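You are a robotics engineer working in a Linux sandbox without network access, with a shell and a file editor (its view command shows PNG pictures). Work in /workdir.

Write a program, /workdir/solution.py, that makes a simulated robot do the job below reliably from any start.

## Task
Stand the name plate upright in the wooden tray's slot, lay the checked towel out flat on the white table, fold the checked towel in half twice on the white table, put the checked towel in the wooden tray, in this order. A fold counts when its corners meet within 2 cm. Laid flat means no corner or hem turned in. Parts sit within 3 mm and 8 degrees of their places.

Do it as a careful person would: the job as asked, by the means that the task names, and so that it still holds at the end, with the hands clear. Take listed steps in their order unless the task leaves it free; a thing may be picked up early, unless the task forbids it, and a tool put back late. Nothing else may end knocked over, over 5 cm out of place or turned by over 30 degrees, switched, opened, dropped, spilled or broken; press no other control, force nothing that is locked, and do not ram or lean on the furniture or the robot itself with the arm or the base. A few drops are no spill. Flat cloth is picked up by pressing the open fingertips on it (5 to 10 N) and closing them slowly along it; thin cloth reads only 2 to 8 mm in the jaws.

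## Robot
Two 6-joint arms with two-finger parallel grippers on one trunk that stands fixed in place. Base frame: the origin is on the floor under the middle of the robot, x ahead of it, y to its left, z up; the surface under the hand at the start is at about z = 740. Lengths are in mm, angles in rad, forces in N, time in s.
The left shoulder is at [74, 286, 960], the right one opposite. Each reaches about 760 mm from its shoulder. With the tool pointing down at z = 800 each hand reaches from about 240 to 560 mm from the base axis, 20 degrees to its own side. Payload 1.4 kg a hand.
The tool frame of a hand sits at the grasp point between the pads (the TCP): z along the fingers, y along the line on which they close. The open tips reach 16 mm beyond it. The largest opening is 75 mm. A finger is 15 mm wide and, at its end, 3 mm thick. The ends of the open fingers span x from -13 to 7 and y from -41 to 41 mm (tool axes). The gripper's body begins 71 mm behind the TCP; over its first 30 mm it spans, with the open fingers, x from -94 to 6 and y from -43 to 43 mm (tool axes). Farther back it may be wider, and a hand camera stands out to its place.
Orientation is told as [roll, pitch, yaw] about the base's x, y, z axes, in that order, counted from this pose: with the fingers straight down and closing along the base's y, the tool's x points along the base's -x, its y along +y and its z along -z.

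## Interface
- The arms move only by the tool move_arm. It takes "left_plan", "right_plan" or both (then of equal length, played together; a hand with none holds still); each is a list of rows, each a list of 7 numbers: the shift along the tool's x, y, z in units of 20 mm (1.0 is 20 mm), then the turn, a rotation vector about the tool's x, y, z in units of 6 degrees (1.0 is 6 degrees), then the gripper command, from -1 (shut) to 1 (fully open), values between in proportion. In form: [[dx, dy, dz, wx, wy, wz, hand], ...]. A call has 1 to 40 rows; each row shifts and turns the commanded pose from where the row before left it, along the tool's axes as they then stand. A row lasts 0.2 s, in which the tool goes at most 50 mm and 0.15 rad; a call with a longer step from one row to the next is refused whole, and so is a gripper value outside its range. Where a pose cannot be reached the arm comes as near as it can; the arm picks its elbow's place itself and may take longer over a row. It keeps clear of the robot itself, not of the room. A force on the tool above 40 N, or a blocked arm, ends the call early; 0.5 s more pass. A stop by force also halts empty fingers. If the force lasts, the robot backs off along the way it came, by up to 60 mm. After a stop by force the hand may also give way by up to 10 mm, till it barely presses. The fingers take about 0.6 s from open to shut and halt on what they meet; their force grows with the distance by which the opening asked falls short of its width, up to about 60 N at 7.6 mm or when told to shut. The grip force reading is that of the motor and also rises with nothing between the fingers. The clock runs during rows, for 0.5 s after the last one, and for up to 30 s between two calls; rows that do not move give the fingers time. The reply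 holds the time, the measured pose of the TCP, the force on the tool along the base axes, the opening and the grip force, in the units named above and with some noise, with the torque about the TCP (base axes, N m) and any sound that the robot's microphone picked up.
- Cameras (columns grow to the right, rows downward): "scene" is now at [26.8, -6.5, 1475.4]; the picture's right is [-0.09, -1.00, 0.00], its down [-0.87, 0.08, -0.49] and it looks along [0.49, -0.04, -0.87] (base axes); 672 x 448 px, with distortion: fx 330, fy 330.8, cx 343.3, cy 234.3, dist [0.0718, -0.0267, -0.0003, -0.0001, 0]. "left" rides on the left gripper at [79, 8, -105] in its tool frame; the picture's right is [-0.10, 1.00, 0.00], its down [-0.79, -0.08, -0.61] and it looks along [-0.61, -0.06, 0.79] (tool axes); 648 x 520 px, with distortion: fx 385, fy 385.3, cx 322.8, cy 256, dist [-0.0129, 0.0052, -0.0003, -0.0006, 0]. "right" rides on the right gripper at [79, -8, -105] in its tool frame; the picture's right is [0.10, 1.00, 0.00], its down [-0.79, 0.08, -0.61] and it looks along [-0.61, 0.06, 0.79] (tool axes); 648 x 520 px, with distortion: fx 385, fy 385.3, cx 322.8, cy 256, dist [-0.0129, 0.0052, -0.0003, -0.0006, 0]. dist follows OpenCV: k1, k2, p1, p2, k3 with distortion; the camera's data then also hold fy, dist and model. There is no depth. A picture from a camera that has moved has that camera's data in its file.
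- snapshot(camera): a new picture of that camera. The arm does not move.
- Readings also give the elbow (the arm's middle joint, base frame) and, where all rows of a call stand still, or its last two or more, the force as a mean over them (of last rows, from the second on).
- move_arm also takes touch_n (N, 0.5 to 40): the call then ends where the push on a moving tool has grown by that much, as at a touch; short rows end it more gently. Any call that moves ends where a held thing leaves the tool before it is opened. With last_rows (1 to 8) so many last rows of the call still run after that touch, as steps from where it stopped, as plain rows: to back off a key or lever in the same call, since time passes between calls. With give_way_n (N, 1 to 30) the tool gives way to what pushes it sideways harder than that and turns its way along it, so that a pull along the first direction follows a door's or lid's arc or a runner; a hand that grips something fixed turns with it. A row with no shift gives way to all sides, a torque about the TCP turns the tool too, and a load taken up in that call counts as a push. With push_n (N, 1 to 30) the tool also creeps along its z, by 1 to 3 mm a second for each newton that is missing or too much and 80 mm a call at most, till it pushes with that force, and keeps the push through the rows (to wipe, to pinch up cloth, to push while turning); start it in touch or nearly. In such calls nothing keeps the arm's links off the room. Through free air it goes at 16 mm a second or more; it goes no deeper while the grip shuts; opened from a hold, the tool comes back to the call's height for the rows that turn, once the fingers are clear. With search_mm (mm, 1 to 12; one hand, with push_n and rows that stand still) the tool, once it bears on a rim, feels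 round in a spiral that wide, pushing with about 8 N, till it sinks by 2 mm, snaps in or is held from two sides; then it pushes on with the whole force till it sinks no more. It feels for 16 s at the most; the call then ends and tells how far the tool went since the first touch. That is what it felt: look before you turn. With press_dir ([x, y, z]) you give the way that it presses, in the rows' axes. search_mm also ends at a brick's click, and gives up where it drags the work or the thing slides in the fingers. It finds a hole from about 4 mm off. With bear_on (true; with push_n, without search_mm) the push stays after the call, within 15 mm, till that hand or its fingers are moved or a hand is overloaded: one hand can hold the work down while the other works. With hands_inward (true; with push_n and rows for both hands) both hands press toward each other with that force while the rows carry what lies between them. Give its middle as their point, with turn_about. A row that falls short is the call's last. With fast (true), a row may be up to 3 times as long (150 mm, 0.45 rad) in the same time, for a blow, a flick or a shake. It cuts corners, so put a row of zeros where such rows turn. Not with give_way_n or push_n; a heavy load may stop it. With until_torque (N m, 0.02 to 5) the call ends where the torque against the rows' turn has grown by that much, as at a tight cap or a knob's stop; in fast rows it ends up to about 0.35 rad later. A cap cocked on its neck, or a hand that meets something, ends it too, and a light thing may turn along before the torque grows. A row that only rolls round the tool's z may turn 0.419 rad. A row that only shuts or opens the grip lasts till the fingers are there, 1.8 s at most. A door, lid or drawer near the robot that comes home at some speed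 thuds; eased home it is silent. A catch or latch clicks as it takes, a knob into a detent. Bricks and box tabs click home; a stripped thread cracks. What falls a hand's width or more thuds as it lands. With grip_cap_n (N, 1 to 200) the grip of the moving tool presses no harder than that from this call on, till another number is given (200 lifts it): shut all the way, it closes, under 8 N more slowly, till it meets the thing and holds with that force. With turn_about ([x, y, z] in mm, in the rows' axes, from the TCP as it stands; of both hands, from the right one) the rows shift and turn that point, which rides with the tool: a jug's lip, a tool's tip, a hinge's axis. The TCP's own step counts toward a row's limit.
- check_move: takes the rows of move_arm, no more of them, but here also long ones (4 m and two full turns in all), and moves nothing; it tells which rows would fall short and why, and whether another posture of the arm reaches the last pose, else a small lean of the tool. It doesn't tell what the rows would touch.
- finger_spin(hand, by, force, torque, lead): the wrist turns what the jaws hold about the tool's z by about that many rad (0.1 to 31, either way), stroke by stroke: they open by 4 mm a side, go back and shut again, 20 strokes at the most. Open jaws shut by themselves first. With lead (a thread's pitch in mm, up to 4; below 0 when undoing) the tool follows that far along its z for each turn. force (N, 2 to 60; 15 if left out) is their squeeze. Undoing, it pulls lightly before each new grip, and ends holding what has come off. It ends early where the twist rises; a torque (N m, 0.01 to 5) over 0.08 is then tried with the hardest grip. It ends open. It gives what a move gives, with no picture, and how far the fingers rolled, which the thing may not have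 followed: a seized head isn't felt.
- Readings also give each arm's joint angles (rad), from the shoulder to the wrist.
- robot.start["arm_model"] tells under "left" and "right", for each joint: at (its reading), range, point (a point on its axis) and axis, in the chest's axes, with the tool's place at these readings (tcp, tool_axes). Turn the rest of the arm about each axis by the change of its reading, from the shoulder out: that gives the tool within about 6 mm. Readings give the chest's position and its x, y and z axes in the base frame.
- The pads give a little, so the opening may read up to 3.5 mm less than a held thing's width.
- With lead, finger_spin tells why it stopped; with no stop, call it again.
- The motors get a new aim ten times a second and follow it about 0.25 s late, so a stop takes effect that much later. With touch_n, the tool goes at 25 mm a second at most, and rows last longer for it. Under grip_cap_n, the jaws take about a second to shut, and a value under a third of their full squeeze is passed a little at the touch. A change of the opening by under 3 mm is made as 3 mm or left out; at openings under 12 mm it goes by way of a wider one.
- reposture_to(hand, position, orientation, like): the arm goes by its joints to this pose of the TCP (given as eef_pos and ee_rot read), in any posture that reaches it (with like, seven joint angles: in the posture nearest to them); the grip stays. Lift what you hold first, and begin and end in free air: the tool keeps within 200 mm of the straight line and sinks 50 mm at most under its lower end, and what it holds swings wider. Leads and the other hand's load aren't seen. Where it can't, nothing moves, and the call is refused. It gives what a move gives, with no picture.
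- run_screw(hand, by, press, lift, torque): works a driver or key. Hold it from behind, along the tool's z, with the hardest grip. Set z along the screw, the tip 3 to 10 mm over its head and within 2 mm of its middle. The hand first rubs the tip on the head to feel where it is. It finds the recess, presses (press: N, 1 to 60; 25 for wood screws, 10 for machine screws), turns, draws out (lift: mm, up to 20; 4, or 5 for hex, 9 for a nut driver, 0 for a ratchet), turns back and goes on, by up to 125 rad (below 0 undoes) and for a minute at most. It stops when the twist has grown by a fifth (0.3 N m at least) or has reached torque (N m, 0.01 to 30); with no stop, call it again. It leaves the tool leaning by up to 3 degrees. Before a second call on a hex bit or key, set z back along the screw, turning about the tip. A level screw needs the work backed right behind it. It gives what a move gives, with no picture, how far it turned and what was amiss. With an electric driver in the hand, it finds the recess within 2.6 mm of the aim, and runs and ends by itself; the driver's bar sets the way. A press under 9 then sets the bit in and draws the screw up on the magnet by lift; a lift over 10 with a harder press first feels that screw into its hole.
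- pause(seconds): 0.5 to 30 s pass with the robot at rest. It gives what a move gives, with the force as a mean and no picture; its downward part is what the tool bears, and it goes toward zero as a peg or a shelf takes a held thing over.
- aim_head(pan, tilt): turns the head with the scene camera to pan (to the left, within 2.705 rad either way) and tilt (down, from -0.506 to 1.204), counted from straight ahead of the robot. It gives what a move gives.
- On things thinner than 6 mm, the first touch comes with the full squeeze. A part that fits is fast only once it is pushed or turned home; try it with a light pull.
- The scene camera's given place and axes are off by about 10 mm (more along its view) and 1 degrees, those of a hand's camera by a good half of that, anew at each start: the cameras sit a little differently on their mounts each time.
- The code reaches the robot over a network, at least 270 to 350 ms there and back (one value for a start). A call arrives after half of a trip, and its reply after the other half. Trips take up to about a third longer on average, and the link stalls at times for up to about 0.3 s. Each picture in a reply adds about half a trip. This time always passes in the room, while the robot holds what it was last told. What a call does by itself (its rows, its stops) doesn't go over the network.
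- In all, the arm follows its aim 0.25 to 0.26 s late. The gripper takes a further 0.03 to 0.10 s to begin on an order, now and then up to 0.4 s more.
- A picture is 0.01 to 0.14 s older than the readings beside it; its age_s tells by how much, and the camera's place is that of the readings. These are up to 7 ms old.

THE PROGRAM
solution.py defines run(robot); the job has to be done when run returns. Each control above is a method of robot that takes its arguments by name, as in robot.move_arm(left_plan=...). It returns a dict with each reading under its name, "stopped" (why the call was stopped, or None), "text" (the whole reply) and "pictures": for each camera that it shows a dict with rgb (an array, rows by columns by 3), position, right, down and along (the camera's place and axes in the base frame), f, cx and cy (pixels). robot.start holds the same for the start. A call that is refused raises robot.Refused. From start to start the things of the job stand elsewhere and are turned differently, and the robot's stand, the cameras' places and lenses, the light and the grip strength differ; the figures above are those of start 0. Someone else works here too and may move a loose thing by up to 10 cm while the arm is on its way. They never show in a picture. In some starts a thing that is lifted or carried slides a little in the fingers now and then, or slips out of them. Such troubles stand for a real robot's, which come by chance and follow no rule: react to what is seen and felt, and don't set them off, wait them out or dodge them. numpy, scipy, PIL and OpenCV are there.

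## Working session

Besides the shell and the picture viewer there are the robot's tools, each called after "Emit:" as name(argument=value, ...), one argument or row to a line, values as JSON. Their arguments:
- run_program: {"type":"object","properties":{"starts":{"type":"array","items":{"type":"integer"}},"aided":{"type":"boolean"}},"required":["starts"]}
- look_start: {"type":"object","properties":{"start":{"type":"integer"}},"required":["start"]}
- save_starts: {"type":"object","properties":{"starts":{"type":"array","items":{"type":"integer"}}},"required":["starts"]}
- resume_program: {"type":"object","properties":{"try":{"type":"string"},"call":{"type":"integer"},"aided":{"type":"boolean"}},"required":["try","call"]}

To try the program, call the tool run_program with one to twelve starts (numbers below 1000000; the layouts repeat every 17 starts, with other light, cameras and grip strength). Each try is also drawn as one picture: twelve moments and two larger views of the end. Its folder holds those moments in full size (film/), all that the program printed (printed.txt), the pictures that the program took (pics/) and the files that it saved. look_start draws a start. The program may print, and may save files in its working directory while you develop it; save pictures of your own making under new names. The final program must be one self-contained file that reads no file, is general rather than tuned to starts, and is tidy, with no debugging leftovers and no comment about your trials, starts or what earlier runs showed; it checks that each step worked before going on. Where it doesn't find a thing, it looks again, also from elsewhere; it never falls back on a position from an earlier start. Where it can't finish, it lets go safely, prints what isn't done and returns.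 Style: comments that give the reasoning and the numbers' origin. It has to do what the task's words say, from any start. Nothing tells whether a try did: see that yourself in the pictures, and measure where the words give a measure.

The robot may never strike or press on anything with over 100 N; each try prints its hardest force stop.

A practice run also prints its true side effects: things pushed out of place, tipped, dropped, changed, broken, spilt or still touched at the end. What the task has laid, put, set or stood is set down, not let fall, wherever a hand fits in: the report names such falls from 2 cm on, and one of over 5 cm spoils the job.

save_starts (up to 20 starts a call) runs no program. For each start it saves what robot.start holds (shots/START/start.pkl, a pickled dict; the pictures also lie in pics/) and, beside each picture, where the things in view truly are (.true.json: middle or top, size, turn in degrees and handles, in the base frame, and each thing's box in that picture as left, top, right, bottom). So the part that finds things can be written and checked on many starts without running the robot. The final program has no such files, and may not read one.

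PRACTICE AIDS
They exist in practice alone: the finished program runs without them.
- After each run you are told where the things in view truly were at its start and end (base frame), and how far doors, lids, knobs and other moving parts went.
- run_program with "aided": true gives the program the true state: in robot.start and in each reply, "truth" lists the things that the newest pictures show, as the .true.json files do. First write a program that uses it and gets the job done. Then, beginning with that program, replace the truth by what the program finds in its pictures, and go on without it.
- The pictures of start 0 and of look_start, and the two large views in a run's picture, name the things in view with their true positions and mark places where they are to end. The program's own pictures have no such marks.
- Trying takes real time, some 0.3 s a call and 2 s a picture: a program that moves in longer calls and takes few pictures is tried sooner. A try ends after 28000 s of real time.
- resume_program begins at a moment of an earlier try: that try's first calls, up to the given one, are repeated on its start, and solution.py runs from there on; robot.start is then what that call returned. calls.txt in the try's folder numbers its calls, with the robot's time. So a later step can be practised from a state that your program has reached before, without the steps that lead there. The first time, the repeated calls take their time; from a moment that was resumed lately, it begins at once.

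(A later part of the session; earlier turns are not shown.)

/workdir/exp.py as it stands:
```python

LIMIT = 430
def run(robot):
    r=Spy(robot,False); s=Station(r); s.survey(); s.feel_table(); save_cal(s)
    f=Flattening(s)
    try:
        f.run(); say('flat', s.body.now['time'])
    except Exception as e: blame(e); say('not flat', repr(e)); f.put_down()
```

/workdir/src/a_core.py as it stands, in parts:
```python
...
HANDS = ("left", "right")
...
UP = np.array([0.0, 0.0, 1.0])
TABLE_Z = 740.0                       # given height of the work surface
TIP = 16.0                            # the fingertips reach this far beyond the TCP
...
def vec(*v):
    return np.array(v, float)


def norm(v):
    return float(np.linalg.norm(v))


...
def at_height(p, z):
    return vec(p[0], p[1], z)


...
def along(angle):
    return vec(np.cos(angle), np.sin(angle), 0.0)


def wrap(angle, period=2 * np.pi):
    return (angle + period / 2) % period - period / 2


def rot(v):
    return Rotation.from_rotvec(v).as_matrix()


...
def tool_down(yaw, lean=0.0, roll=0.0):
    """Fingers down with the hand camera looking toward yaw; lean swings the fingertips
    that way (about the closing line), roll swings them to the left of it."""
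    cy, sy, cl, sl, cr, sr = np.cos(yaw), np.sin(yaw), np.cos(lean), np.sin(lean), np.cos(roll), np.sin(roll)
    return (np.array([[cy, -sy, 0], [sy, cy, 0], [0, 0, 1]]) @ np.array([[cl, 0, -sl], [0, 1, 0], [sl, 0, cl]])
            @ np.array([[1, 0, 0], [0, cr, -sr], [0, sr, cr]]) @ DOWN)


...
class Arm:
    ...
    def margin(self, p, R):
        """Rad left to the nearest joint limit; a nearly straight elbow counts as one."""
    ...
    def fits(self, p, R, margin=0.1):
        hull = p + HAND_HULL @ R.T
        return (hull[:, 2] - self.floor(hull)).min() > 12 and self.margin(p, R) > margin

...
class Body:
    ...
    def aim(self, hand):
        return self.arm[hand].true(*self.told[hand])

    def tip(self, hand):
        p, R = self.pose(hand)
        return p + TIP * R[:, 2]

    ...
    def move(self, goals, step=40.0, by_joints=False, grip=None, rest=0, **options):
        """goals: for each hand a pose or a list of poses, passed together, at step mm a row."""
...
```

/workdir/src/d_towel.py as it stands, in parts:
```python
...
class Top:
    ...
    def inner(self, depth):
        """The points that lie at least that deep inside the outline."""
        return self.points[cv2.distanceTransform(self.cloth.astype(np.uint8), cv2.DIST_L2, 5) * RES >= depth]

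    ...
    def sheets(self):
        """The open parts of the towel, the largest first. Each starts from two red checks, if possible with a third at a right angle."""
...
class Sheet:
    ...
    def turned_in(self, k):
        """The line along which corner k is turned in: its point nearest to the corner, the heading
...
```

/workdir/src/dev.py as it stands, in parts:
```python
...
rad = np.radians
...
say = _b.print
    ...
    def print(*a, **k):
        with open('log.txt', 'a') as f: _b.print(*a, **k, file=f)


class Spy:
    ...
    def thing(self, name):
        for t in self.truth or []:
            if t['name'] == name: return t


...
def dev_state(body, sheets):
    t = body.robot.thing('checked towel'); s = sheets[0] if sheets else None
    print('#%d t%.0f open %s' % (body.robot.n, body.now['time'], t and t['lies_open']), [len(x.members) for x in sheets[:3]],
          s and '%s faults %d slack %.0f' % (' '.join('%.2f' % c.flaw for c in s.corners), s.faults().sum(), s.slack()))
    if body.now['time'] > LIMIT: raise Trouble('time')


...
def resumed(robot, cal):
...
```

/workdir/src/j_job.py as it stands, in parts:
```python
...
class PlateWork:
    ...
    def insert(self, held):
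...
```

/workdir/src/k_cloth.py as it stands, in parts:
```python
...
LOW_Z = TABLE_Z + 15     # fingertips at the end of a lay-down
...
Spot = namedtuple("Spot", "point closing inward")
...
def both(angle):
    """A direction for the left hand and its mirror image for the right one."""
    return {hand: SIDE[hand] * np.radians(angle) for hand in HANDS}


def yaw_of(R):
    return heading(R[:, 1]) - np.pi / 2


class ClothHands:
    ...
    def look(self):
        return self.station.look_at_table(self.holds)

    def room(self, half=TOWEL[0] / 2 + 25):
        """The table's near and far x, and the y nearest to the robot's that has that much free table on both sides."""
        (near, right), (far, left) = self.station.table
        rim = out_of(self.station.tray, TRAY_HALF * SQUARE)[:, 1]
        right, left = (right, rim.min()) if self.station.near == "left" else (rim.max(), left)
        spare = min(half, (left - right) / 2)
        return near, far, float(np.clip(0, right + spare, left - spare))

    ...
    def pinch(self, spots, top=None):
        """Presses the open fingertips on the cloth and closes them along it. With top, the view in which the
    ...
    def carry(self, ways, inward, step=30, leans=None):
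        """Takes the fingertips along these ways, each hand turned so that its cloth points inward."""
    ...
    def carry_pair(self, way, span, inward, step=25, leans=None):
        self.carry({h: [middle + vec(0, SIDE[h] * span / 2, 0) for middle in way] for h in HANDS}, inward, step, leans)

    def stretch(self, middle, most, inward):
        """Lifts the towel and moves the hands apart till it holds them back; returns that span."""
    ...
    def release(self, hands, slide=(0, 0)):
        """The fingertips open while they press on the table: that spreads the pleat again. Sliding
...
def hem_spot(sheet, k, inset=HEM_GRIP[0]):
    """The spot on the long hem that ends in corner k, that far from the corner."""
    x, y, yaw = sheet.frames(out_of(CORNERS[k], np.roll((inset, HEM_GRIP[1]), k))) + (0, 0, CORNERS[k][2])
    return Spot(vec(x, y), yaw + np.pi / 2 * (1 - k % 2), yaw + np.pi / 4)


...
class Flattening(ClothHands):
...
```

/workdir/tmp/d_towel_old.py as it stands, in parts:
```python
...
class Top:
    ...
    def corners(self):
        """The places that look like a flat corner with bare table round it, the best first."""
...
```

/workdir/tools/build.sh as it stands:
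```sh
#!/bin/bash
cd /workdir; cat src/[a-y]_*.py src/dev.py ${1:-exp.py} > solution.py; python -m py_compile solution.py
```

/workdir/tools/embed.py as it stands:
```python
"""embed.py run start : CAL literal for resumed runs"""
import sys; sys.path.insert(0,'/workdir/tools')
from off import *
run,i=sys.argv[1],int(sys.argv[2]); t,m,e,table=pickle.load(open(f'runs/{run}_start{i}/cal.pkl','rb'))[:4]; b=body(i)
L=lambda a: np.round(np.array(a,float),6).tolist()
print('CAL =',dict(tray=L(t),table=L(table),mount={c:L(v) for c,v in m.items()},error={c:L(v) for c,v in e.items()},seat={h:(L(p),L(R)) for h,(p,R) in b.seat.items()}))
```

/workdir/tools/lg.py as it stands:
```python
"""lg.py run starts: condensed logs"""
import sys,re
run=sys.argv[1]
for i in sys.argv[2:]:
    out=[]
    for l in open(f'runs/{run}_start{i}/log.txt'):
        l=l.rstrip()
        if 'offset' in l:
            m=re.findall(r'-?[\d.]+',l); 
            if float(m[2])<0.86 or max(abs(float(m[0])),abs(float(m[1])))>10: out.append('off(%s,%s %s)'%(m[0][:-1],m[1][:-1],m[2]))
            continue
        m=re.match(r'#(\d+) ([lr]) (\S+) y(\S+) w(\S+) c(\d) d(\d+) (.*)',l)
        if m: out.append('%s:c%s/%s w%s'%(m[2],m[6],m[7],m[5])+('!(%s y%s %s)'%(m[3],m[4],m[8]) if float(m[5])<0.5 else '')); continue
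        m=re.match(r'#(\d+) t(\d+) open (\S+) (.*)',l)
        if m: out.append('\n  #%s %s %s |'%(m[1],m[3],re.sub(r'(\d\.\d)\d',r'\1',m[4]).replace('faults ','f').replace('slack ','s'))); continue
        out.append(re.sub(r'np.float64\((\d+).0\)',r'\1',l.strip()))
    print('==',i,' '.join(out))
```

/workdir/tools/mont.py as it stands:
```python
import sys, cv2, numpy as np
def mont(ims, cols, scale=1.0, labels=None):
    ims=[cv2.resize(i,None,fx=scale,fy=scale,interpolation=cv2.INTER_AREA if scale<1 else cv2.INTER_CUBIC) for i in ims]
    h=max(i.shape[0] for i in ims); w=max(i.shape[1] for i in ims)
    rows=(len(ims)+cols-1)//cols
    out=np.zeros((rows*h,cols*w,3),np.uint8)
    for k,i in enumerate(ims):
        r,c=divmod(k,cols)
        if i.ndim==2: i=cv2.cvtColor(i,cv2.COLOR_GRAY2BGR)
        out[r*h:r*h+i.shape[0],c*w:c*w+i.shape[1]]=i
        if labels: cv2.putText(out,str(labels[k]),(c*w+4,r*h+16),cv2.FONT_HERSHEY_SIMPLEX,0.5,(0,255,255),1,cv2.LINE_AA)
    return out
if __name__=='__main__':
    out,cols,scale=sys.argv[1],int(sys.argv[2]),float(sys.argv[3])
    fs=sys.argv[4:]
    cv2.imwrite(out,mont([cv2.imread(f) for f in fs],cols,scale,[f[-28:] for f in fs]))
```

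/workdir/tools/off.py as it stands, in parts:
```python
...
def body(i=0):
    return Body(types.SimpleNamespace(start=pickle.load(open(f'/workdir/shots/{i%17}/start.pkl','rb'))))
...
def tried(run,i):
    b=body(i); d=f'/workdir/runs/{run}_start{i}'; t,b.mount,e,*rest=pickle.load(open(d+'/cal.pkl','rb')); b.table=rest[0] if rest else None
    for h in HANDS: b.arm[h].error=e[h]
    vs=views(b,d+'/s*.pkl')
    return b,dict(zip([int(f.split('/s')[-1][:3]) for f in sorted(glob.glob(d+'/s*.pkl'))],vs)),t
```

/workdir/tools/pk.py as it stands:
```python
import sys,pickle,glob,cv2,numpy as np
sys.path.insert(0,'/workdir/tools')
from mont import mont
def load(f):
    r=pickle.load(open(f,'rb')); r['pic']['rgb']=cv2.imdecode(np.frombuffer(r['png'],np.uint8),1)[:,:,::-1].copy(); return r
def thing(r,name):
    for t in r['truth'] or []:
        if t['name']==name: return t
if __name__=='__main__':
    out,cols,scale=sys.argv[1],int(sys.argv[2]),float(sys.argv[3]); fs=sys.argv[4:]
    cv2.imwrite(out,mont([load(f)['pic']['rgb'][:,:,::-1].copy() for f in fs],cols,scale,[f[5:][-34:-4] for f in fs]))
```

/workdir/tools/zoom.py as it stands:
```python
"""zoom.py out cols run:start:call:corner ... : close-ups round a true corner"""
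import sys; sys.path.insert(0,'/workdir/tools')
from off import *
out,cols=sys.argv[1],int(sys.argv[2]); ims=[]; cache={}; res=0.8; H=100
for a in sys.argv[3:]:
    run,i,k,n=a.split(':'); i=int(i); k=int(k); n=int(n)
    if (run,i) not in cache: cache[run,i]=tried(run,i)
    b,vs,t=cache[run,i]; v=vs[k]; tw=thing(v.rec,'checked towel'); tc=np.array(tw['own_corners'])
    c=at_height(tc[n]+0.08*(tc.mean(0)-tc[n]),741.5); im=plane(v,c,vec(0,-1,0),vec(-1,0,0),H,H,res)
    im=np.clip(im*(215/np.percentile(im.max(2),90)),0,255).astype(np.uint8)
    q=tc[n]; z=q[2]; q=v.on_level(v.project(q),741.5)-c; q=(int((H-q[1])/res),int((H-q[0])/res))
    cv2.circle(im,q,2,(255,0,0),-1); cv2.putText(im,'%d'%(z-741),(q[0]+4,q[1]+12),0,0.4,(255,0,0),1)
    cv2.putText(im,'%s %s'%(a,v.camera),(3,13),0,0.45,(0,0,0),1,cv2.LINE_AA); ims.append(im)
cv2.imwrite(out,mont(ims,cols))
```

```bash
cd /workdir; python tools/zoom.py tmp/z.png 5 040:16:94:3 040:11:136:1 040:6:114:1 040:4:104:1 040:3:114:1 && python tools/lg.py 040 16 11 6 4 | cut -c1-260; python - <<'E'
import sys; sys.path.insert(0,'/workdir/tools')
from off import *
b,vs,t=tried('040',16); print(thing(vs[94].rec,'checked towel'))
E
```

```text
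== 16 
  #49 0.3 [7, 3, 2] 0.1 1.7 0.6 1.7 f212 s13 | l:c3/44 w2.0 
  #57 0.25 [6, 5, 4] 0.5 1.4 0.6 2.0 f223 s14 | r:c0/51 w5.2 span 350 lag 25 
  #71 0.71 [42, 16] 0.3 0.6 0.6 0.4 f78 s33 | 
  #76 0.8 [69] 1.1 0.2 1.4 0.0 f47 s107 | insets [64, 14, 144, 14] off(-10,14 0.85) l:c3/29 w2.3 r:c0/21 w2.6 span 374 lag 15 
  #94 0.99 [87] 1.1 0.0 0.1 0.0 f1 s12 | insets [64, 14, 14, 14] off(-2,16 0.97) l:c2/26 w2.3 r:c1/30 w2.3 span 424 lag 4 
  #111 0.99 [87] 0.1 0.1 1.1 0.0 f1 s9 | insets [14, 14, 64, 14] off(-2,16 0.96) l:c2/27 w2.3 r:c1/28 w2.3 span 424 lag 6 
  #128 0.99 [87] 0.2 0.1 1.1 0.0 f1 s11 | insets [14, 14, 64, 14] off(-2,18 0.96) l:c2/28 w2.3 r:c1/30 w2.3 span 424 lag 7 
  #145 0.98 [87] 0.2 0.2 1.1 0.1 f1 s10 | insets [14, 14, 64, 14] off(-2,18 0.94) l:c2/24 w2.3 r:c1/31 w2.3 span 424 lag 5 
  #162 0.99 [87] 0.2 0.1 1.0 0.0 f1 s9 | insets [14, 14, 64, 14] off(-2,18 0.94) l:c2/25 w2.6 r:c1/30 w2.3 span 424 lag 4 
  #179 0.99 [87] 0.2 0.1 1.1 0.0 f1 s10 | Trouble run:1437 dev_state:1604 time
== 11 
  #49 0.3 [4, 4, 3] 0.2 1.7 0.6 1.7 f206 s26 | l:c3/26 w2.0 
  #57 0.25 [6, 4, 3] 0.9 1.4 1.7 2.0 f237 s17 | r:c0/21 w3.1 span 379 lag 24 
  #71 0.74 [45, 9, 8] 1.7 0.8 1.4 0.1 f101 s80 | 
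  #76 0.76 [57, 19] 0.2 1.7 1.3 0.0 f80 s72 | insets [14, 344, 84, 14] l:c2/21 w2.2 r:c1/39 w2.2 span 354 lag 7 
  #94 0.97 [87] 0.0 0.6 1.0 0.1 f3 s12 | insets [14, 14, 84, 14] off(-2,-26 0.98) l:c3/22 w2.3 r:c0/34 w0.0!(304,-174 y89 r-0.4 M-0.29 z0 F13) off(-6,-28 0.98) r:c0/32 w0.0!(300,-176 y89 r-0.2 M-0.32 z-0 F16) off(-6,-28 0.99) r:c0/32 w0.0!(300,-176 y89 r0.2 M-
  #119 0.97 [87] 0.0 0.1 0.9 0.1 f3 s14 | insets [14, 14, 84, 14] l:c3/23 w2.2 r:c0/16 w2.3 span 424 lag 4 
  #136 0.99 [88] 0.0 0.0 0.8 0.1 f2 s7 | insets [14, 14, 84, 14] l:c3/22 w2.2 r:c0/14 w2.1 span 424 lag 5 
  #153 0.99 [88] 0.1 0.1 0.8 0.0 f2 s7 | insets [14, 14, 84, 14] l:c3/21 w2.3 r:c0/14 w2.3 span 424 lag 4 
  #171 1.0 [88] 0.0 0.1 0.8 0.0 f2 s6 | insets [14, 14, 84, 14] l:c3/23 w2.2 r:c0/16 w2.1 span 424 lag 10 
  #188 0.99 [88] 0.1 0.0 0.8 0.0 f2 s7 | Trouble run:1437 dev_state:1604 time
== 6 
  #50 0.3 [7, 4, 2] 0.1 1.7 0.6 1.7 f211 s13 | l:c3/29 w2.3 
  #58 0.28 [15, 9, 3] 0.3 1.9 1.7 1.4 f199 s27 | r:c1/46 w3.1 span 419 lag 14 
  #71 0.41 [24, 2] 0.1 1.9 0.6 1.3 f114 s16 | keep left 378.1062641408708 off(-2,20 0.96) r:c0/19 w2.3 span 379 lag 13 
  #91 0.78 [64, 3] 0.1 0.8 1.2 2.0 f50 s69 | insets [14, 84, 440, 440] off(-12,6 0.98) l:c2/18 w0.0!(374,216 y-110 r1.2 M0.29 z2 F8) r:c1/43 w2.1 l:c2/19 w2.3 span 354 lag 4 
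  #114 0.99 [88] 0.1 0.8 0.6 0.1 f2 s14 | insets [14, 84, 14, 14] off(-14,2 0.94) l:c3/69 w0.0!(548,155 y-92 r1.9 M0.11 z4 F5) r:c0/19 w2.3 off(14,4 0.95) OutOfReach improve:1458 pinch:1323 r:c2/30 w1.8 
  #141 0.97 [88] 0.1 0.8 0.2 0.1 f2 s14 | insets [14, 84, 14, 14] off(-12,6 0.96) l:c3/65 w0.0!(530,201 y-91 r1.6 M0.11 z3 F5) r:c0/20 w2.3 l:c3/60 w0.0!(552,199 y-91 r1.5 M0.24 z2 F6) off(30,4 0.92) OutOfReach improve:1458 pinch:1323 l:c1/19 w1.8 
  #173 0.96 [88] 0.1 0.8 0.6 0.1 f2 s23 | Trouble run:1437 dev_state:1604 time
== 4 
  #49 0.3 [4, 3, 3] 0.8 1.1 0.6 1.7 f210 s20 | l:c3/40 w2.0 
  #61 0.37 [13, 7, 6] 0.7 1.7 1.7 0.9 f212 s11 | l:c3/49 w2.0 
  #69 0.2 [7, 4, 3] 0.2 2.0 1.6 0.6 f220 s8 | r:c0/29 w2.3 span 344 lag 17 
  #82 0.78 [39, 16, 8] 0.1 1.3 1.6 1.6 f149 s14 | 
  #87 0.84 [67, 9] 0.0 1.6 1.8 0.2 f56 s23 | insets [14, 204, 104, 14] l:c3/68 w2.0 r:c0/17 w2.6 span 334 lag 13 
  #104 0.95 [85] 1.8 0.2 0.1 0.1 f10 s24 | insets [124, 14, 14, 14] off(2,14 0.95) l:c2/64 w0.0!(543,318 y-89 r1.0 M0.16 z2 F7) r:c1/25 w2.3 off(30,6 0.97) l:c2/62 w0.0!(571,316 y-89 r1.0 M0.24 z3 F8) off(16,10 0.87) l:c2/100 w0.0!(557,320 y-89 r0.8 M0.22 z2 F
  #129 0.94 [84] 1.8 0.2 0.1 0.1 f10 s19 | insets [124, 14, 14, 14] off(2,16 0.93) l:c2/42 w0.0!(626,307 y-60 r1.7 M0.16 z5 F6) r:c1/26 w2.3 off(-8,-2 0.77) Lost improve:1458 pinch:1320 
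  #145 0.93 [83] 1.8 0.1 0.1 0.1 f10 s27 | insets [124, 14, 14, 14] off(2,20 0.92) l:c2/40 w0.0!(643,295 y-53 r2.1 M0.12 z6 F6) r:c1/27 w2.3 off(-10,-2 0.83) l:c2/41 w0.0!(627,291 y-53 r2.9 M0.13 z6 F7) off(-14,-6 0.80) Lost improve:1458 pinch:1320 
  #167 0.91 [79, 4] 0.1 1.4 1.8 0.1 f22 s22 | Trouble run:1437 dev_state:1604 time
{'name': 'checked towel', 'centre': [423.0, 28.0, 741.0], 'corners': [[568.0, 255.0, 741.0], [256.0, 206.0, 749.0], [277.0, -198.0, 741.0], [589.0, -177.0, 741.0]], 'top_z': 749.0, 'own_corners': [[277.0, -198.0, 741.0], [589.0, -177.0, 741.0], [568.0, 255.0, 741.0], [283.0, 206.0, 741.0]], 'lies_open': 0.99}
```

View /workdir/tmp/z.png

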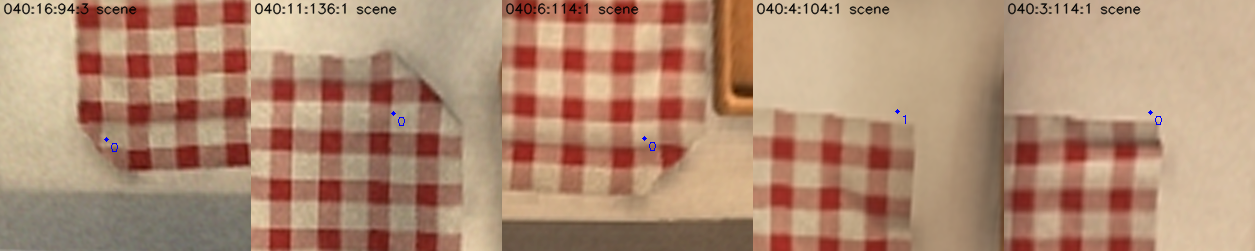

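```bash
cd /workdir; for i in 16 11 6 4 3 2 0; do python tools/embed.py 040 $i > tmp/cal$i.py; done
cat > tmp/reach.py <<'E'
import sys; sys.path.insert(0,'/workdir/tools')
from off import *
b=body(0)
for name,foot,out in (('nearL',(273,211),137),('nearL',(330,200),135),('nearL',(300,100),135),('farR',(551,-138),-51),('farL',(590,230),45),('nearR',(290,-150),-135)):
  out=np.radians(out); tip=vec(*foot,790)-30*along(out)
  for h in HANDS:
    s=''
    for flip in (0,1):
      yaw=out+np.pi/2+flip*np.pi
      ok=[t for t in range(0,95,5) if b.arm[h].fits(tip-TIP*(rot(np.radians(t)*along(out-np.pi/2))@tool_down(yaw))[:,2],rot(np.radians(t)*along(out-np.pi/2))@tool_down(yaw),0.05)]
      s+=' yaw %d: %s'%(np.degrees(wrap(yaw)),(min(ok),max(ok)) if ok else None)
    print(name,foot,h,s)
E
python tmp/reach.py
```

```text
nearL (273, 211) left  yaw -132: (0, 45) yaw 47: (0, 40)
nearL (273, 211) right  yaw -132: None yaw 47: None
nearL (330, 200) left  yaw -135: (0, 35) yaw 45: (0, 35)
nearL (330, 200) right  yaw -135: None yaw 45: None
nearL (300, 100) left  yaw -135: (0, 30) yaw 45: (0, 30)
nearL (300, 100) right  yaw -135: None yaw 45: (0, 65)
farR (551, -138) left  yaw 38: (30, 80) yaw -140: (25, 80)
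farR (551, -138) right  yaw 38: (35, 55) yaw -140: None
farL (590, 230) left  yaw 135: None yaw -45: (15, 80)
farL (590, 230) right  yaw 135: (50, 80) yaw -45: (50, 80)
nearR (290, -150) left  yaw -45: (30, 50) yaw 135: None
nearR (290, -150) right  yaw -45: (0, 35) yaw 135: (0, 35)
```

```bash
cd /workdir; cat > tmp/e.py <<'E'
def st(r,tag,hand=None):
    if hand: r.snapshot(camera=hand)
    t=r.thing('checked towel'); say(tag, r.n, np.array(t['own_corners'])[K], t['top_z'])
K=3
def tilted(b,hand,tip,yaw,out,tilt):
    R=rot(rad(tilt)*along(out-np.pi/2))@tool_down(yaw); p=tip-TIP*R[:,2]
    if not b.arm[hand].fits(p,R,0.03): say('nofit',tip,tilt,b.arm[hand].margin(p,R))
    return p,R
def run(robot):
    r,s=resumed(robot,CAL); b=s.body; f=Flattening(s); hand='left'
    top=f.look(); sheet=top.sheets()[0]; k=int(np.argmax([c.flaw for c in sheet.corners]))
    foot,out,depth=sheet.turned_in(k); say(foot,np.degrees(out),depth)
    spot=Spot(foot-(depth+26)*along(out)[:2],out,out+np.pi)
    f.pinch({hand:spot},top); st(r,'pinched',hand)
    yaw=yaw_of(b.aim(hand)[1]); tip=b.tip(hand)
    out2=rad(90); yaw2=yaw+wrap(out2-out); base=at_height(tip,TABLE_Z)+vec(30,50,0)
    b.move({hand:tilted(b,hand,at_height(tip,800),yaw,out,0)},step=15); st(r,'lifted',hand)
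    b.move({hand:tilted(b,hand,base+70*UP,yaw2,out2,0)},step=15)
    b.move({hand:tilted(b,hand,base+70*UP,yaw2,out2,70)},step=15,by_joints=True); st(r,'tilted',hand)
    for back,z,t in ((10,45,70),(25,30,55),(40,15,35),(50,3,10)):
        b.move({hand:tilted(b,hand,base-back*along(out2)+z*UP,yaw2,out2,t)},step=8); st(r,'vault %s'%b.tip(hand),hand)
    f.release([hand],25*along(out2)[:2]); st(r,'released',hand)
    f.look(); st(r,'end')
E
cat tmp/cal16.py tmp/e.py > exp.py; tools/build.sh
```

```text
(no output)
```

Emit:
resume_program(
  try="040_start16",
  call=94,
  aided=true,
)

```text
start 16: the program ran to its end; ended at 282 s after 29 calls; force stops 0; side effects: none; picture: runs/041_start16/film.png
truly, at the start (base frame, mm): name plate middle [251.0, -455.0, 768.0], turned -66.0 degrees; checked towel middle [447.0, 238.0, 759.0], its own corners [[408.0, 245.0, 741.0], [339.0, 164.0, 770.0], [445.0, 144.0, 741.0], [608.0, 287.0, 741.0]], 30% lying open; white table top [480.0, -55.0, 740.0], turned -90.0 degrees; linen tray top [470.0, -420.0, 746.0], turned -90.0 degrees; wooden tray middle [461.0, -420.0, 755.0], turned -90.0 degrees
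truly, at the end (base frame, mm): name plate middle [251.0, -455.0, 768.0], turned -66.0 degrees; checked towel middle [392.0, 99.0, 743.0], its own corners [[210.0, -94.0, 741.0], [523.0, -125.0, 741.0], [559.0, 306.0, 741.0], [333.0, 261.0, 741.0]], 90% lying open; white table top [480.0, -55.0, 740.0], turned -90.0 degrees; linen tray top [470.0, -420.0, 746.0], turned -90.0 degrees; wooden tray middle [461.0, -420.0, 755.0], turned -90.0 degrees
[273.1 211.4] 136.5224951711534 25
pinched 10 [297. 193. 741.] 773.0
lifted 12 [317. 185. 767.] 814.0
nofit [339.9 235.9 810. ] 0 -0.8088301588527891
nofit [339.9 235.9 810. ] 70 -0.00312817364712048
tilted 15 [335. 253. 777.] 810.0
nofit [339.9 225.9 785. ] 70 0.014428561305553034
vault [341.7 228.6 787.4] 17 [336. 243. 756.] 788.0
nofit [339.9 210.9 770. ] 55 -0.019240993417614316
vault [339.5 215.1 771.4] 19 [340. 235. 742.] 776.0
nofit [339.9 195.9 755. ] 35 -0.2501038543607197
vault [339.3 213.9 770.9] 21 [340. 235. 742.] 777.0
nofit [339.9 185.9 743. ] 10 -0.5136238356692506
vault [337.9 212.4 769.9] 23 [340. 235. 741.] 776.0
released 27 [333. 261. 741.] 764.0
end 29 [333. 261. 741.] 764.0
```

```bash
cd /workdir; python tools/pk.py tmp/z.png 3 0.75 runs/041_start16/s01[0-9]*.pkl runs/041_start16/s02[79]*.pkl
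```

```text
(no output)
```

View /workdir/tmp/z.png

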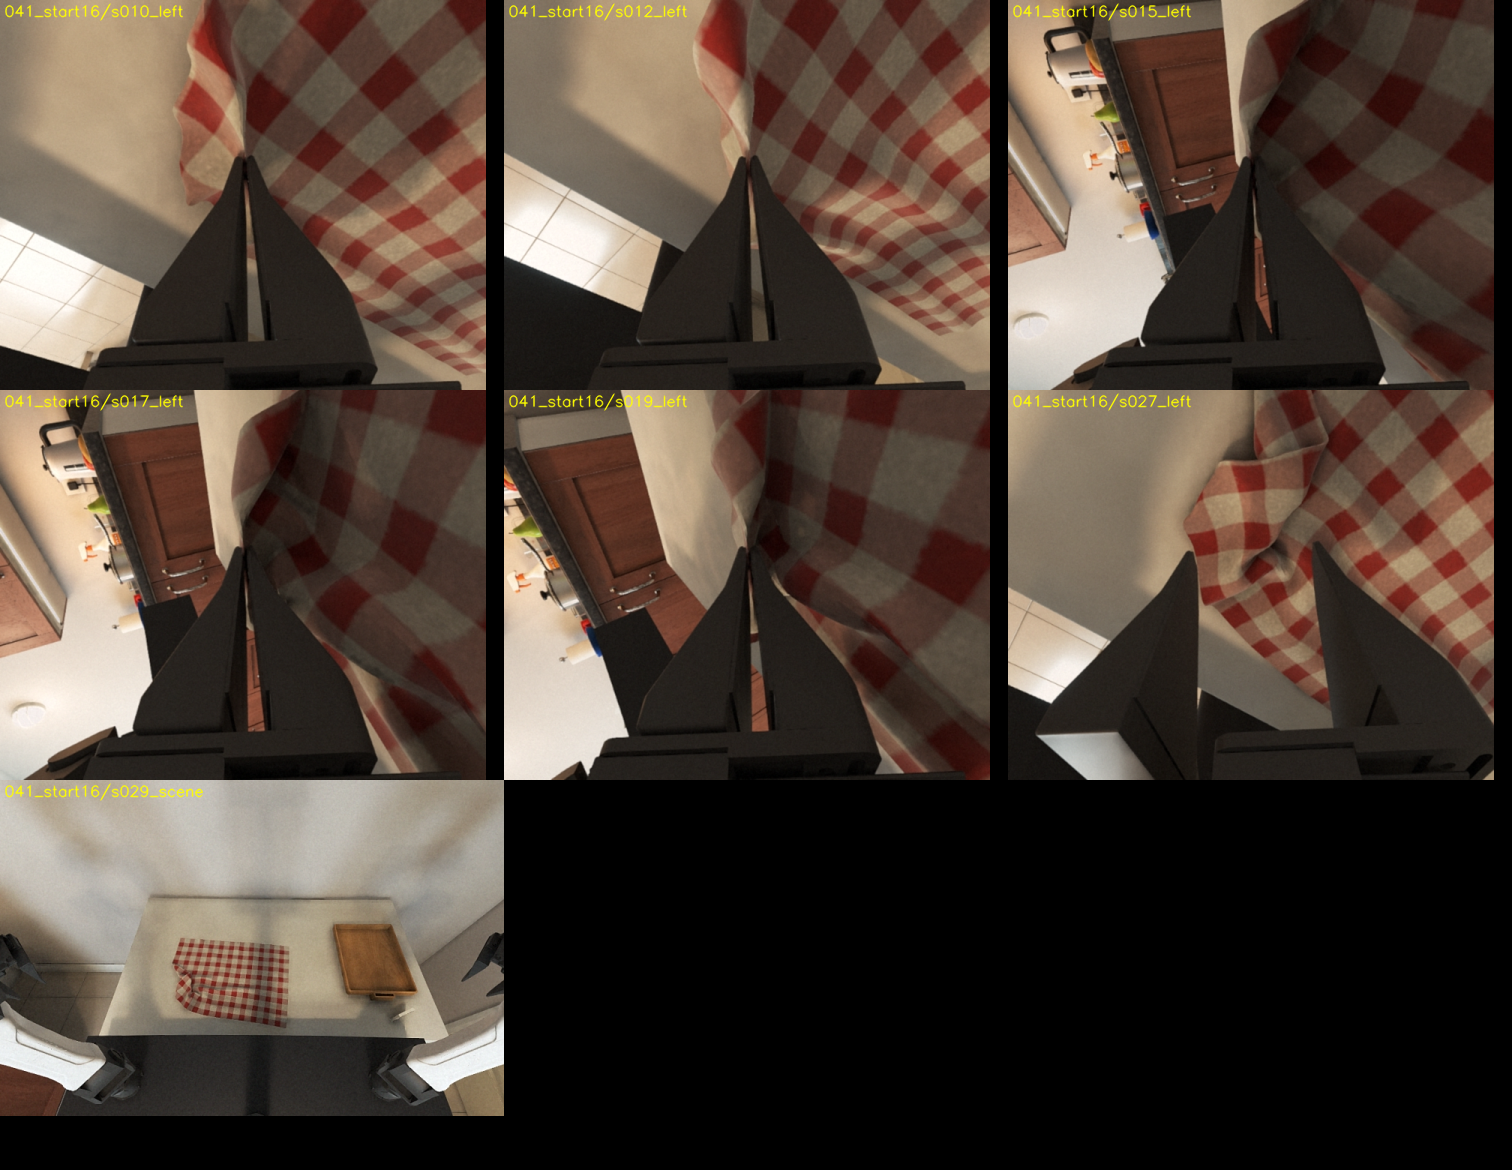

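```bash
cd /workdir; cat > tmp/lib.py <<'E'
def st(r,tag,*cams):
    for c in cams: r.snapshot(camera=c)
    t=r.thing('checked towel'); say(tag, r.n, np.array(t['own_corners'])[K], t['top_z'])
def tilted(b,hand,tip,yaw,out,tilt):
    R=rot(rad(tilt)*along(out-np.pi/2))@tool_down(yaw); p=tip-TIP*R[:,2]
    if not b.arm[hand].fits(p,R,0.03): say('nofit',tip,tilt,b.arm[hand].margin(p,R))
    return p,R
def peek(b,hand,target,yaw,dist=190,lean=40):
    "camera of that hand looks at target"
    for l in (lean,lean-10,lean+10,lean-20,lean-30):
        R=tool_down(rad(yaw),rad(l)); sh,tu=b.seat[hand]; p=target-R@(sh+dist*tu[:,2])
        if b.arm[hand].fits(p,R,0.05): b.move({hand:(p,R)},by_joints=True,grip=1.0); return
    say('no peek')
E
cat > tmp/e.py <<'E'
K=1
def run(robot):
    r,s=resumed(robot,CAL); b=s.body; f=Flattening(s); hand='right'
    top=f.look(); sheet=top.sheets()[0]; k=int(np.argmax([c.flaw for c in sheet.corners]))
    foot,out,depth=sheet.turned_in(k); say(foot,np.degrees(out),depth)
    spot=Spot(foot-(depth+60)*along(out)[:2],out,out+np.pi)
    f.pinch({hand:spot},top); st(r,'pinched',hand)
    yaw=yaw_of(b.aim(hand)[1]); tip=b.tip(hand); say(np.degrees(yaw))
    out2=rad(0); yaw2=yaw+wrap(out2-out)
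    b.move({hand:tilted(b,hand,at_height(tip,900),yaw,out,0)},step=15); st(r,'lifted',hand)
    b.move({hand:tilted(b,hand,vec(450,-80,920),yaw2,out2,0)},step=15); st(r,'turned',hand)
    c=np.array(r.thing('checked towel')['own_corners'][K])
    peek(b,'left',c+10*UP,-90,220,40); st(r,'peek','left','scene')
    peek(b,'left',c+10*UP,-60,220,40); st(r,'peek','left')
    b.move({hand:tilted(b,hand,vec(450,-80,890),yaw2,out2,45)},step=15); st(r,'tilt45 %s'%b.tip(hand),hand)
    peek(b,'left',vec(490,-80,850),-90,220,40); st(r,'peek','left')
E
cat tmp/cal11.py tmp/lib.py tmp/e.py > exp.py; tools/build.sh
```

```text
(no output)
```

Emit:
resume_program(
  try="040_start11",
  call=136,
  aided=true,
)

```text
start 11: the program ran to its end; ended at 379 s after 23 calls; force stops 0; side effects: linen towel is still touched; picture: runs/042_start11/film.png
truly, at the start (base frame, mm): name plate middle [181.0, -220.0, 768.0], turned -94.0 degrees; checked towel middle [397.0, 388.0, 759.0], its own corners [[358.0, 395.0, 741.0], [289.0, 314.0, 770.0], [395.0, 294.0, 741.0], [558.0, 437.0, 741.0]], 30% lying open; white table top [430.0, 95.0, 740.0], turned -90.0 degrees; linen tray top [420.0, -270.0, 746.0], turned -90.0 degrees; wooden tray middle [411.0, -270.0, 755.0], turned -90.0 degrees
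truly, at the end (base frame, mm): name plate middle [181.0, -220.0, 768.0], turned -94.0 degrees; checked towel middle [434.0, -10.0, 788.0], its own corners [[414.0, -194.0, 742.0], [474.0, -88.0, 795.0], [600.0, 109.0, 741.0], [311.0, 176.0, 741.0]], 54% lying open; white table top [430.0, 95.0, 740.0], turned -90.0 degrees; linen tray top [439.0, -310.0, 746.0], turned -84.0 degrees; wooden tray middle [431.0, -310.0, 755.0], turned -84.0 degrees
[ 551.3 -137.7] 308.7087716508376 37
pinched 10 [521. -97. 741.] 759.0
38.708771650837605
nofit [492.7 -58.3 900. ] 0 -1.0
lifted 12 [503. -72. 741.] 823.0
nofit [450. -80. 920.] 0 0.028559760781874388
turned 14 [457. -96. 802.] 922.0
peek 17 [456. -95. 803.] 922.0
peek 19 [455. -94. 803.] 922.0
tilt45 [456.1 -77.3 909.2] 21 [474. -87. 795.] 918.0
peek 23 [474. -87. 795.] 918.0
```

```bash
cd /workdir; python tools/pk.py tmp/z.png 2 0.9 runs/042_start11/s016*.pkl runs/042_start11/s019*.pkl runs/042_start11/s023*.pkl runs/042_start11/s010*.pkl
```

```text
(no output)
```

View /workdir/tmp/z.png

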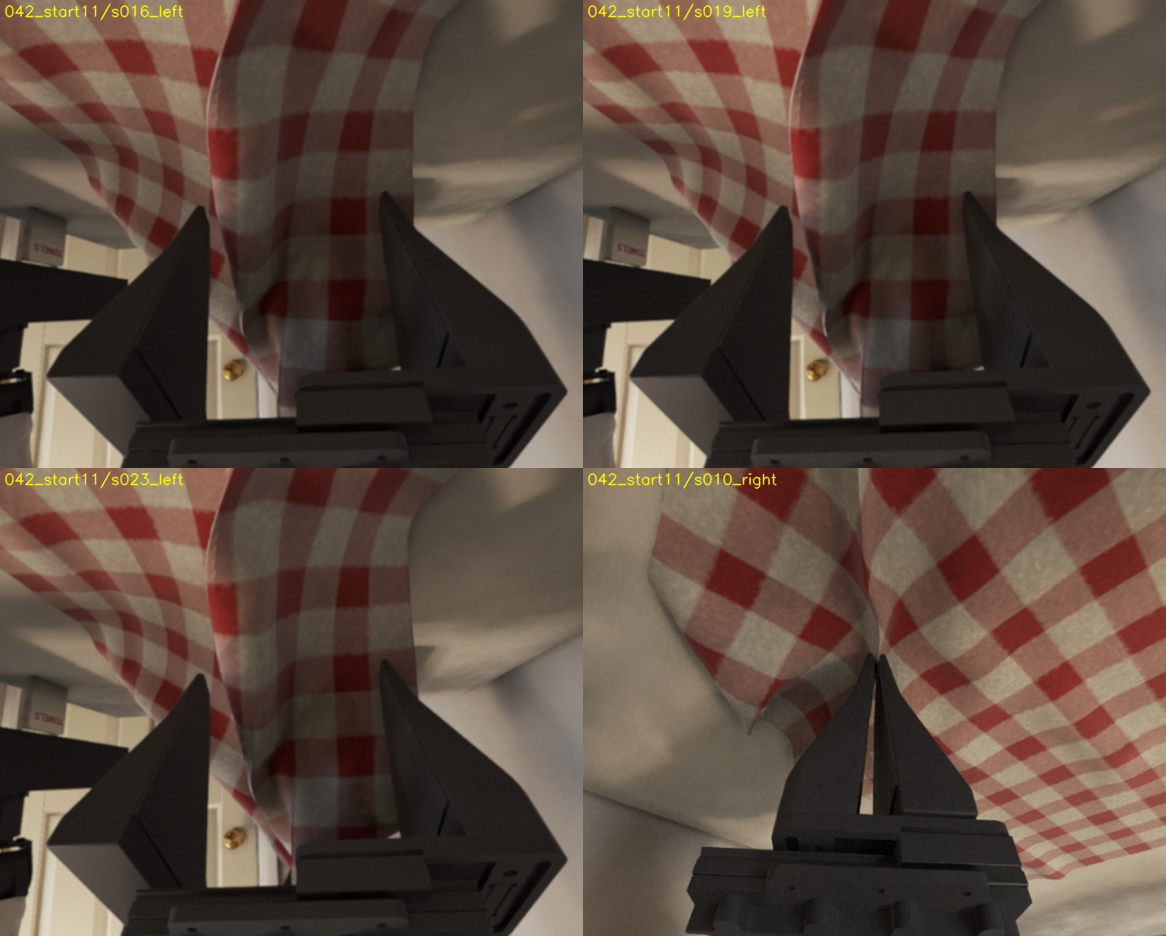

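```bash
cd /workdir; cat > tmp/e.py <<'E'
def run(robot):
    r,s=resumed(robot,CAL); b=s.body; f=Flattening(s)
    top=f.look(); sheet=top.sheets()[0]; k=int(np.argmax([c.flaw for c in sheet.corners]))
    foot,out,depth=sheet.turned_in(k); say(foot,np.degrees(out),depth); o=along(out)
    hand='left' if foot[1]>top.inner(1).mean(0)[1] else 'right'
    global K; K=int(np.linalg.norm(np.array(r.thing('checked towel')['own_corners'])[:,:2]-foot,axis=1).argmin())
    spot=Spot(foot-(depth+55)*o[:2],out,out+np.pi)
    f.pinch({hand:spot},top); st(r,'pinched',hand)
    base=at_height(b.tip(hand),TABLE_Z); inw={hand:out+np.pi}
    for back,z in ((20,70),(45,135),(65,95),(95,50),(125,15),(60,8),(0,8)):
        f.carry({hand:[base-back*o+z*UP]},inw,step=15); st(r,'%s'%(b.tip(hand)-base),hand)
    say(base)
    f.release([hand],20*o[:2]); st(r,'released',hand)
    top=f.look(); st(r,'end'); dev_state(b,top.sheets())
E
cat tmp/cal11.py tmp/lib.py tmp/e.py > exp.py; tools/build.sh
```

```text
(no output)
```

Emit:
resume_program(
  try="040_start11",
  call=136,
  aided=true,
)

```text
start 11: the program ran to its end; ended at 385 s after 30 calls; force stops 0; side effects: none; picture: runs/043_start11/film.png
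truly, at the start (base frame, mm): name plate middle [181.0, -220.0, 768.0], turned -94.0 degrees; checked towel middle [397.0, 388.0, 759.0], its own corners [[358.0, 395.0, 741.0], [289.0, 314.0, 770.0], [395.0, 294.0, 741.0], [558.0, 437.0, 741.0]], 30% lying open; white table top [430.0, 95.0, 740.0], turned -90.0 degrees; linen tray top [420.0, -270.0, 746.0], turned -90.0 degrees; wooden tray middle [411.0, -270.0, 755.0], turned -90.0 degrees
truly, at the end (base frame, mm): name plate middle [181.0, -220.0, 768.0], turned -94.0 degrees; checked towel middle [504.0, -37.0, 747.0], its own corners [[377.0, -198.0, 741.0], [552.0, -98.0, 741.0], [653.0, 152.0, 741.0], [340.0, 125.0, 741.0]], 63% lying open; white table top [430.0, 95.0, 740.0], turned -90.0 degrees; linen tray top [439.0, -310.0, 746.0], turned -84.0 degrees; wooden tray middle [431.0, -310.0, 755.0], turned -84.0 degrees
[ 551.4 -137.7] 308.70146073873894 37
pinched 10 [520. -95. 741.] 761.0
[-10.   14.   67.9] 12 [485. -61. 741.] 816.0
[-24.2  33.1 131.5] 14 [474.  -8. 768.] 880.0
[-38.   49.7  98.9] 16 [466.   3. 741.] 847.0
[-55.5  72.7  52.9] 18 [459.  12. 741.] 801.0
[-72.4  97.6  20.5] 20 [460.  17. 741.] 778.0
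[-36.5  49.9  10.5] 22 [481. -18. 741.] 779.0
[ 2.9  2.3 12.5] 24 [520. -66. 741.] 779.0
[497.1 -62.8 740. ]
released 28 [552. -98. 741.] 790.0
end 30 [552. -98. 741.] 790.0
```

```bash
cd /workdir; cat tmp/cal16.py tmp/lib.py tmp/e.py > exp.py; tools/build.sh
```

```text
(no output)
```

Emit:
resume_program(
  try="040_start16",
  call=94,
  aided=true,
)

```text
start 16: the program ran to its end; ended at 281 s after 30 calls; force stops 0; side effects: none; picture: runs/044_start16/film.png
truly, at the start (base frame, mm): name plate middle [251.0, -455.0, 768.0], turned -66.0 degrees; checked towel middle [447.0, 238.0, 759.0], its own corners [[408.0, 245.0, 741.0], [339.0, 164.0, 770.0], [445.0, 144.0, 741.0], [608.0, 287.0, 741.0]], 30% lying open; white table top [480.0, -55.0, 740.0], turned -90.0 degrees; linen tray top [470.0, -420.0, 746.0], turned -90.0 degrees; wooden tray middle [461.0, -420.0, 755.0], turned -90.0 degrees
truly, at the end (base frame, mm): name plate middle [251.0, -455.0, 768.0], turned -66.0 degrees; checked towel middle [355.0, 108.0, 745.0], its own corners [[251.0, -109.0, 741.0], [514.0, -73.0, 741.0], [433.0, 349.0, 741.0], [286.0, 213.0, 744.0]], 71% lying open; white table top [480.0, -55.0, 740.0], turned -90.0 degrees; linen tray top [470.0, -420.0, 746.0], turned -90.0 degrees; wooden tray middle [461.0, -420.0, 755.0], turned -90.0 degrees
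[273.2 211.4] 136.5202944924292 25
pinched 10 [302. 197. 741.] 768.0
[ 15.8 -11.3  70.2] 12 [358. 138. 749.] 820.0
[ 33.  -28.2 137.4] 14 [376. 120. 817.] 887.0
[ 47.1 -42.2  98.9] 16 [380. 118. 777.] 849.0
[ 70.7 -62.7  55.7] 18 [378. 120. 753.] 805.0
[ 92.3 -82.1  19.5] 20 [387. 113. 753.] 791.0
[ 49.5 -43.2  11.3] 22 [367. 145. 745.] 789.0
[ 4.3 -2.3 12. ] 24 [321. 183. 744.] 783.0
[330.2 165.7 740. ]
released 28 [286. 213. 744.] 774.0
end 30 [286. 213. 744.] 774.0
```

```bash
cd /workdir; python tools/pk.py tmp/z.png 4 0.6 runs/043_start11/s01[2468]*.pkl runs/043_start11/s02[048]*.pkl runs/043_start11/s030*.pkl runs/044_start16/s01[2468]*.pkl runs/044_start16/s02[048]*.pkl runs/044_start16/s030*.pkl
```

```text
(no output)
```

View /workdir/tmp/z.png

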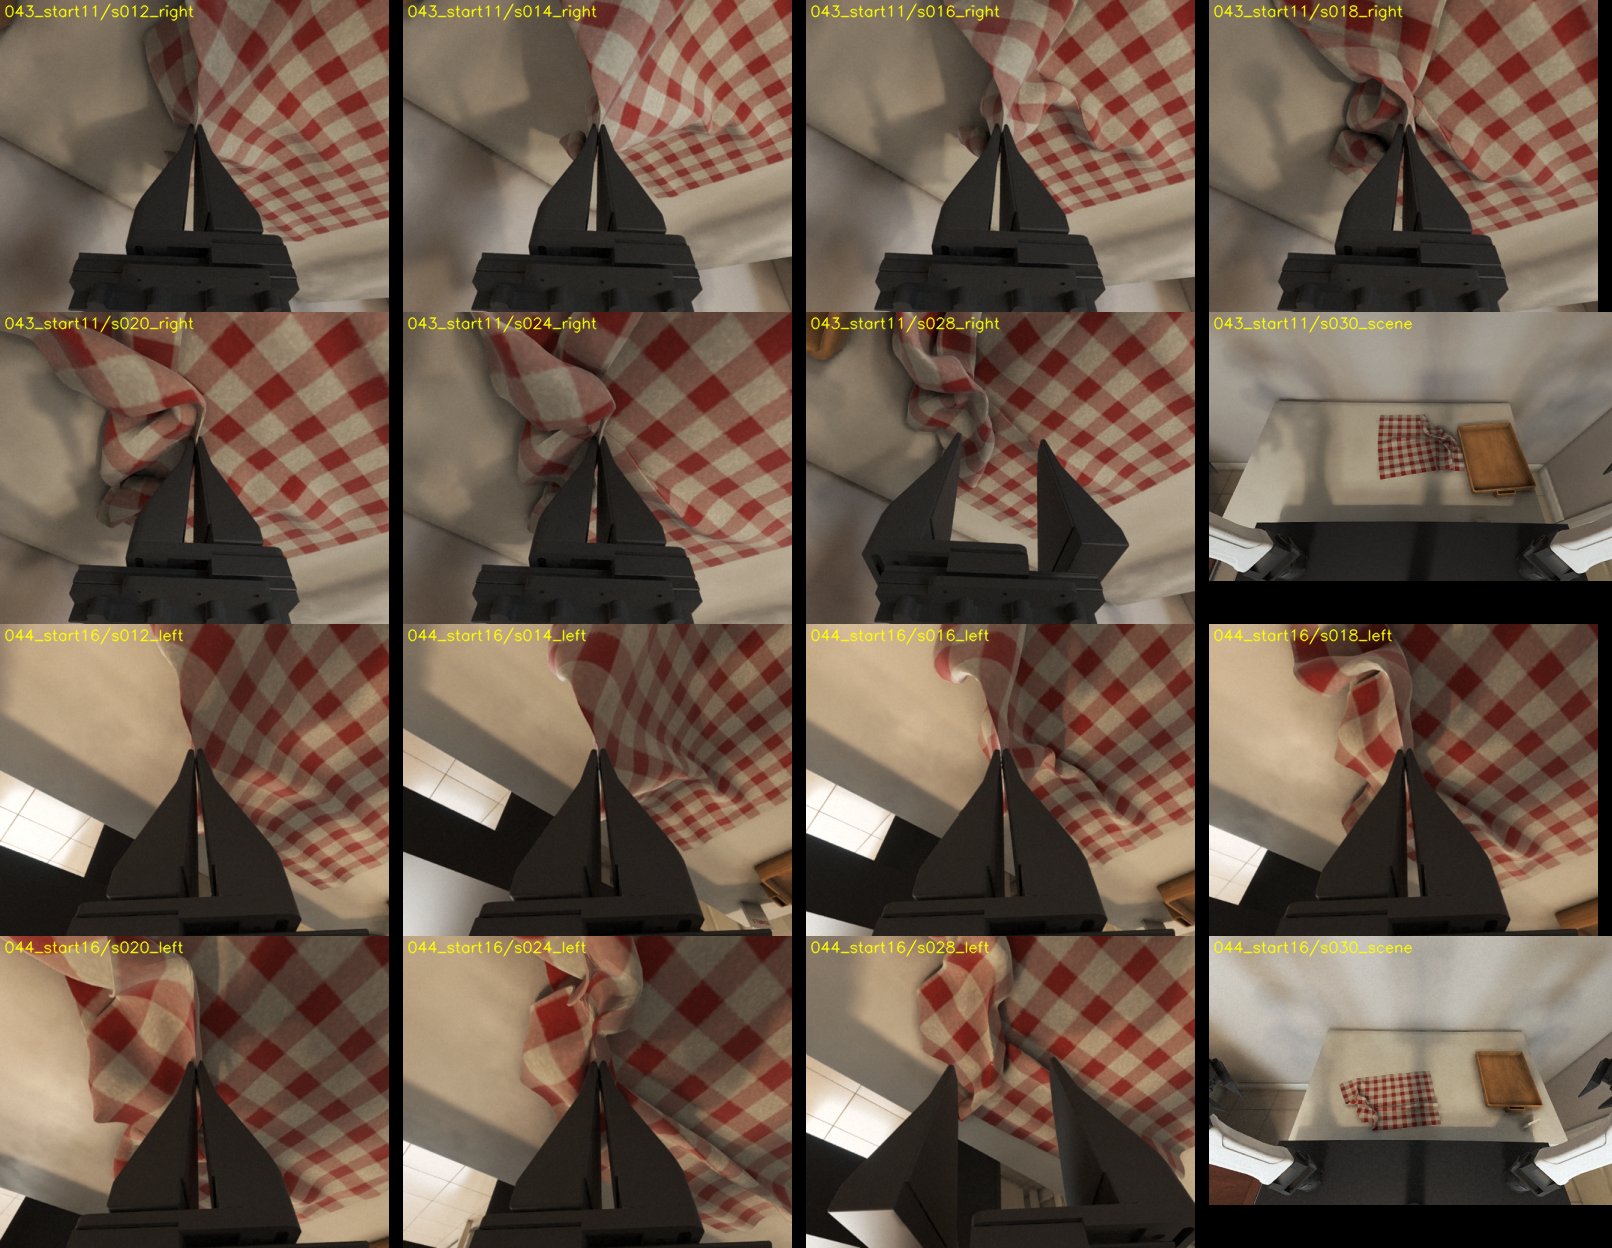

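```bash
cd /workdir; cat >> tmp/lib.py <<'E'
def sta(r,tag,*cams):
    for c in cams or ('scene',): r.snapshot(camera=c)
    t=r.thing('checked towel'); say(tag, r.n, ' '.join('%d,%d,%d'%tuple(c) for c in t['own_corners']), t['lies_open'])
E
cat > tmp/e.py <<'E'
def run(robot):
    r,s=resumed(robot,CAL); b=s.body; f=Flattening(s)
    top=f.look(); sheet=top.sheets()[0]; sta(r,'start')
    first=min((0,2),key=lambda k:sheet.corners[k].frame[0])
    spots=sorted((hem_spot(sheet,k) for k in (first,first+1)),key=lambda s:-s.point[1])
    f.pinch(dict(zip(HANDS,spots)),top)
    near,far,y=f.room(); inward=both(-45); ahead=vec(-1,0)
    span=f.stretch(vec(450,y,1060),424,inward); sta(r,'up')
    f.carry_pair([vec(450,y,1130)],span,inward); sta(r,'high')
    start,end=vec(min(far-60,700),y),vec(max(near+50,280),y)
    glide=f.glide(start,end-45*ahead,1045,785)+[np.r_[end-32*ahead,LOW_Z]]
    for p,l in zip(glide,[0]*7+[-rad(35)]*2):
        f.carry_pair([p],span,inward,leans=[l]); sta(r,'%s'%p)
    f.release(HANDS,32*ahead); f.look(); sta(r,'end')
E
cat tmp/cal11.py tmp/lib.py tmp/e.py > exp.py; tools/build.sh
```

```text
(no output)
```

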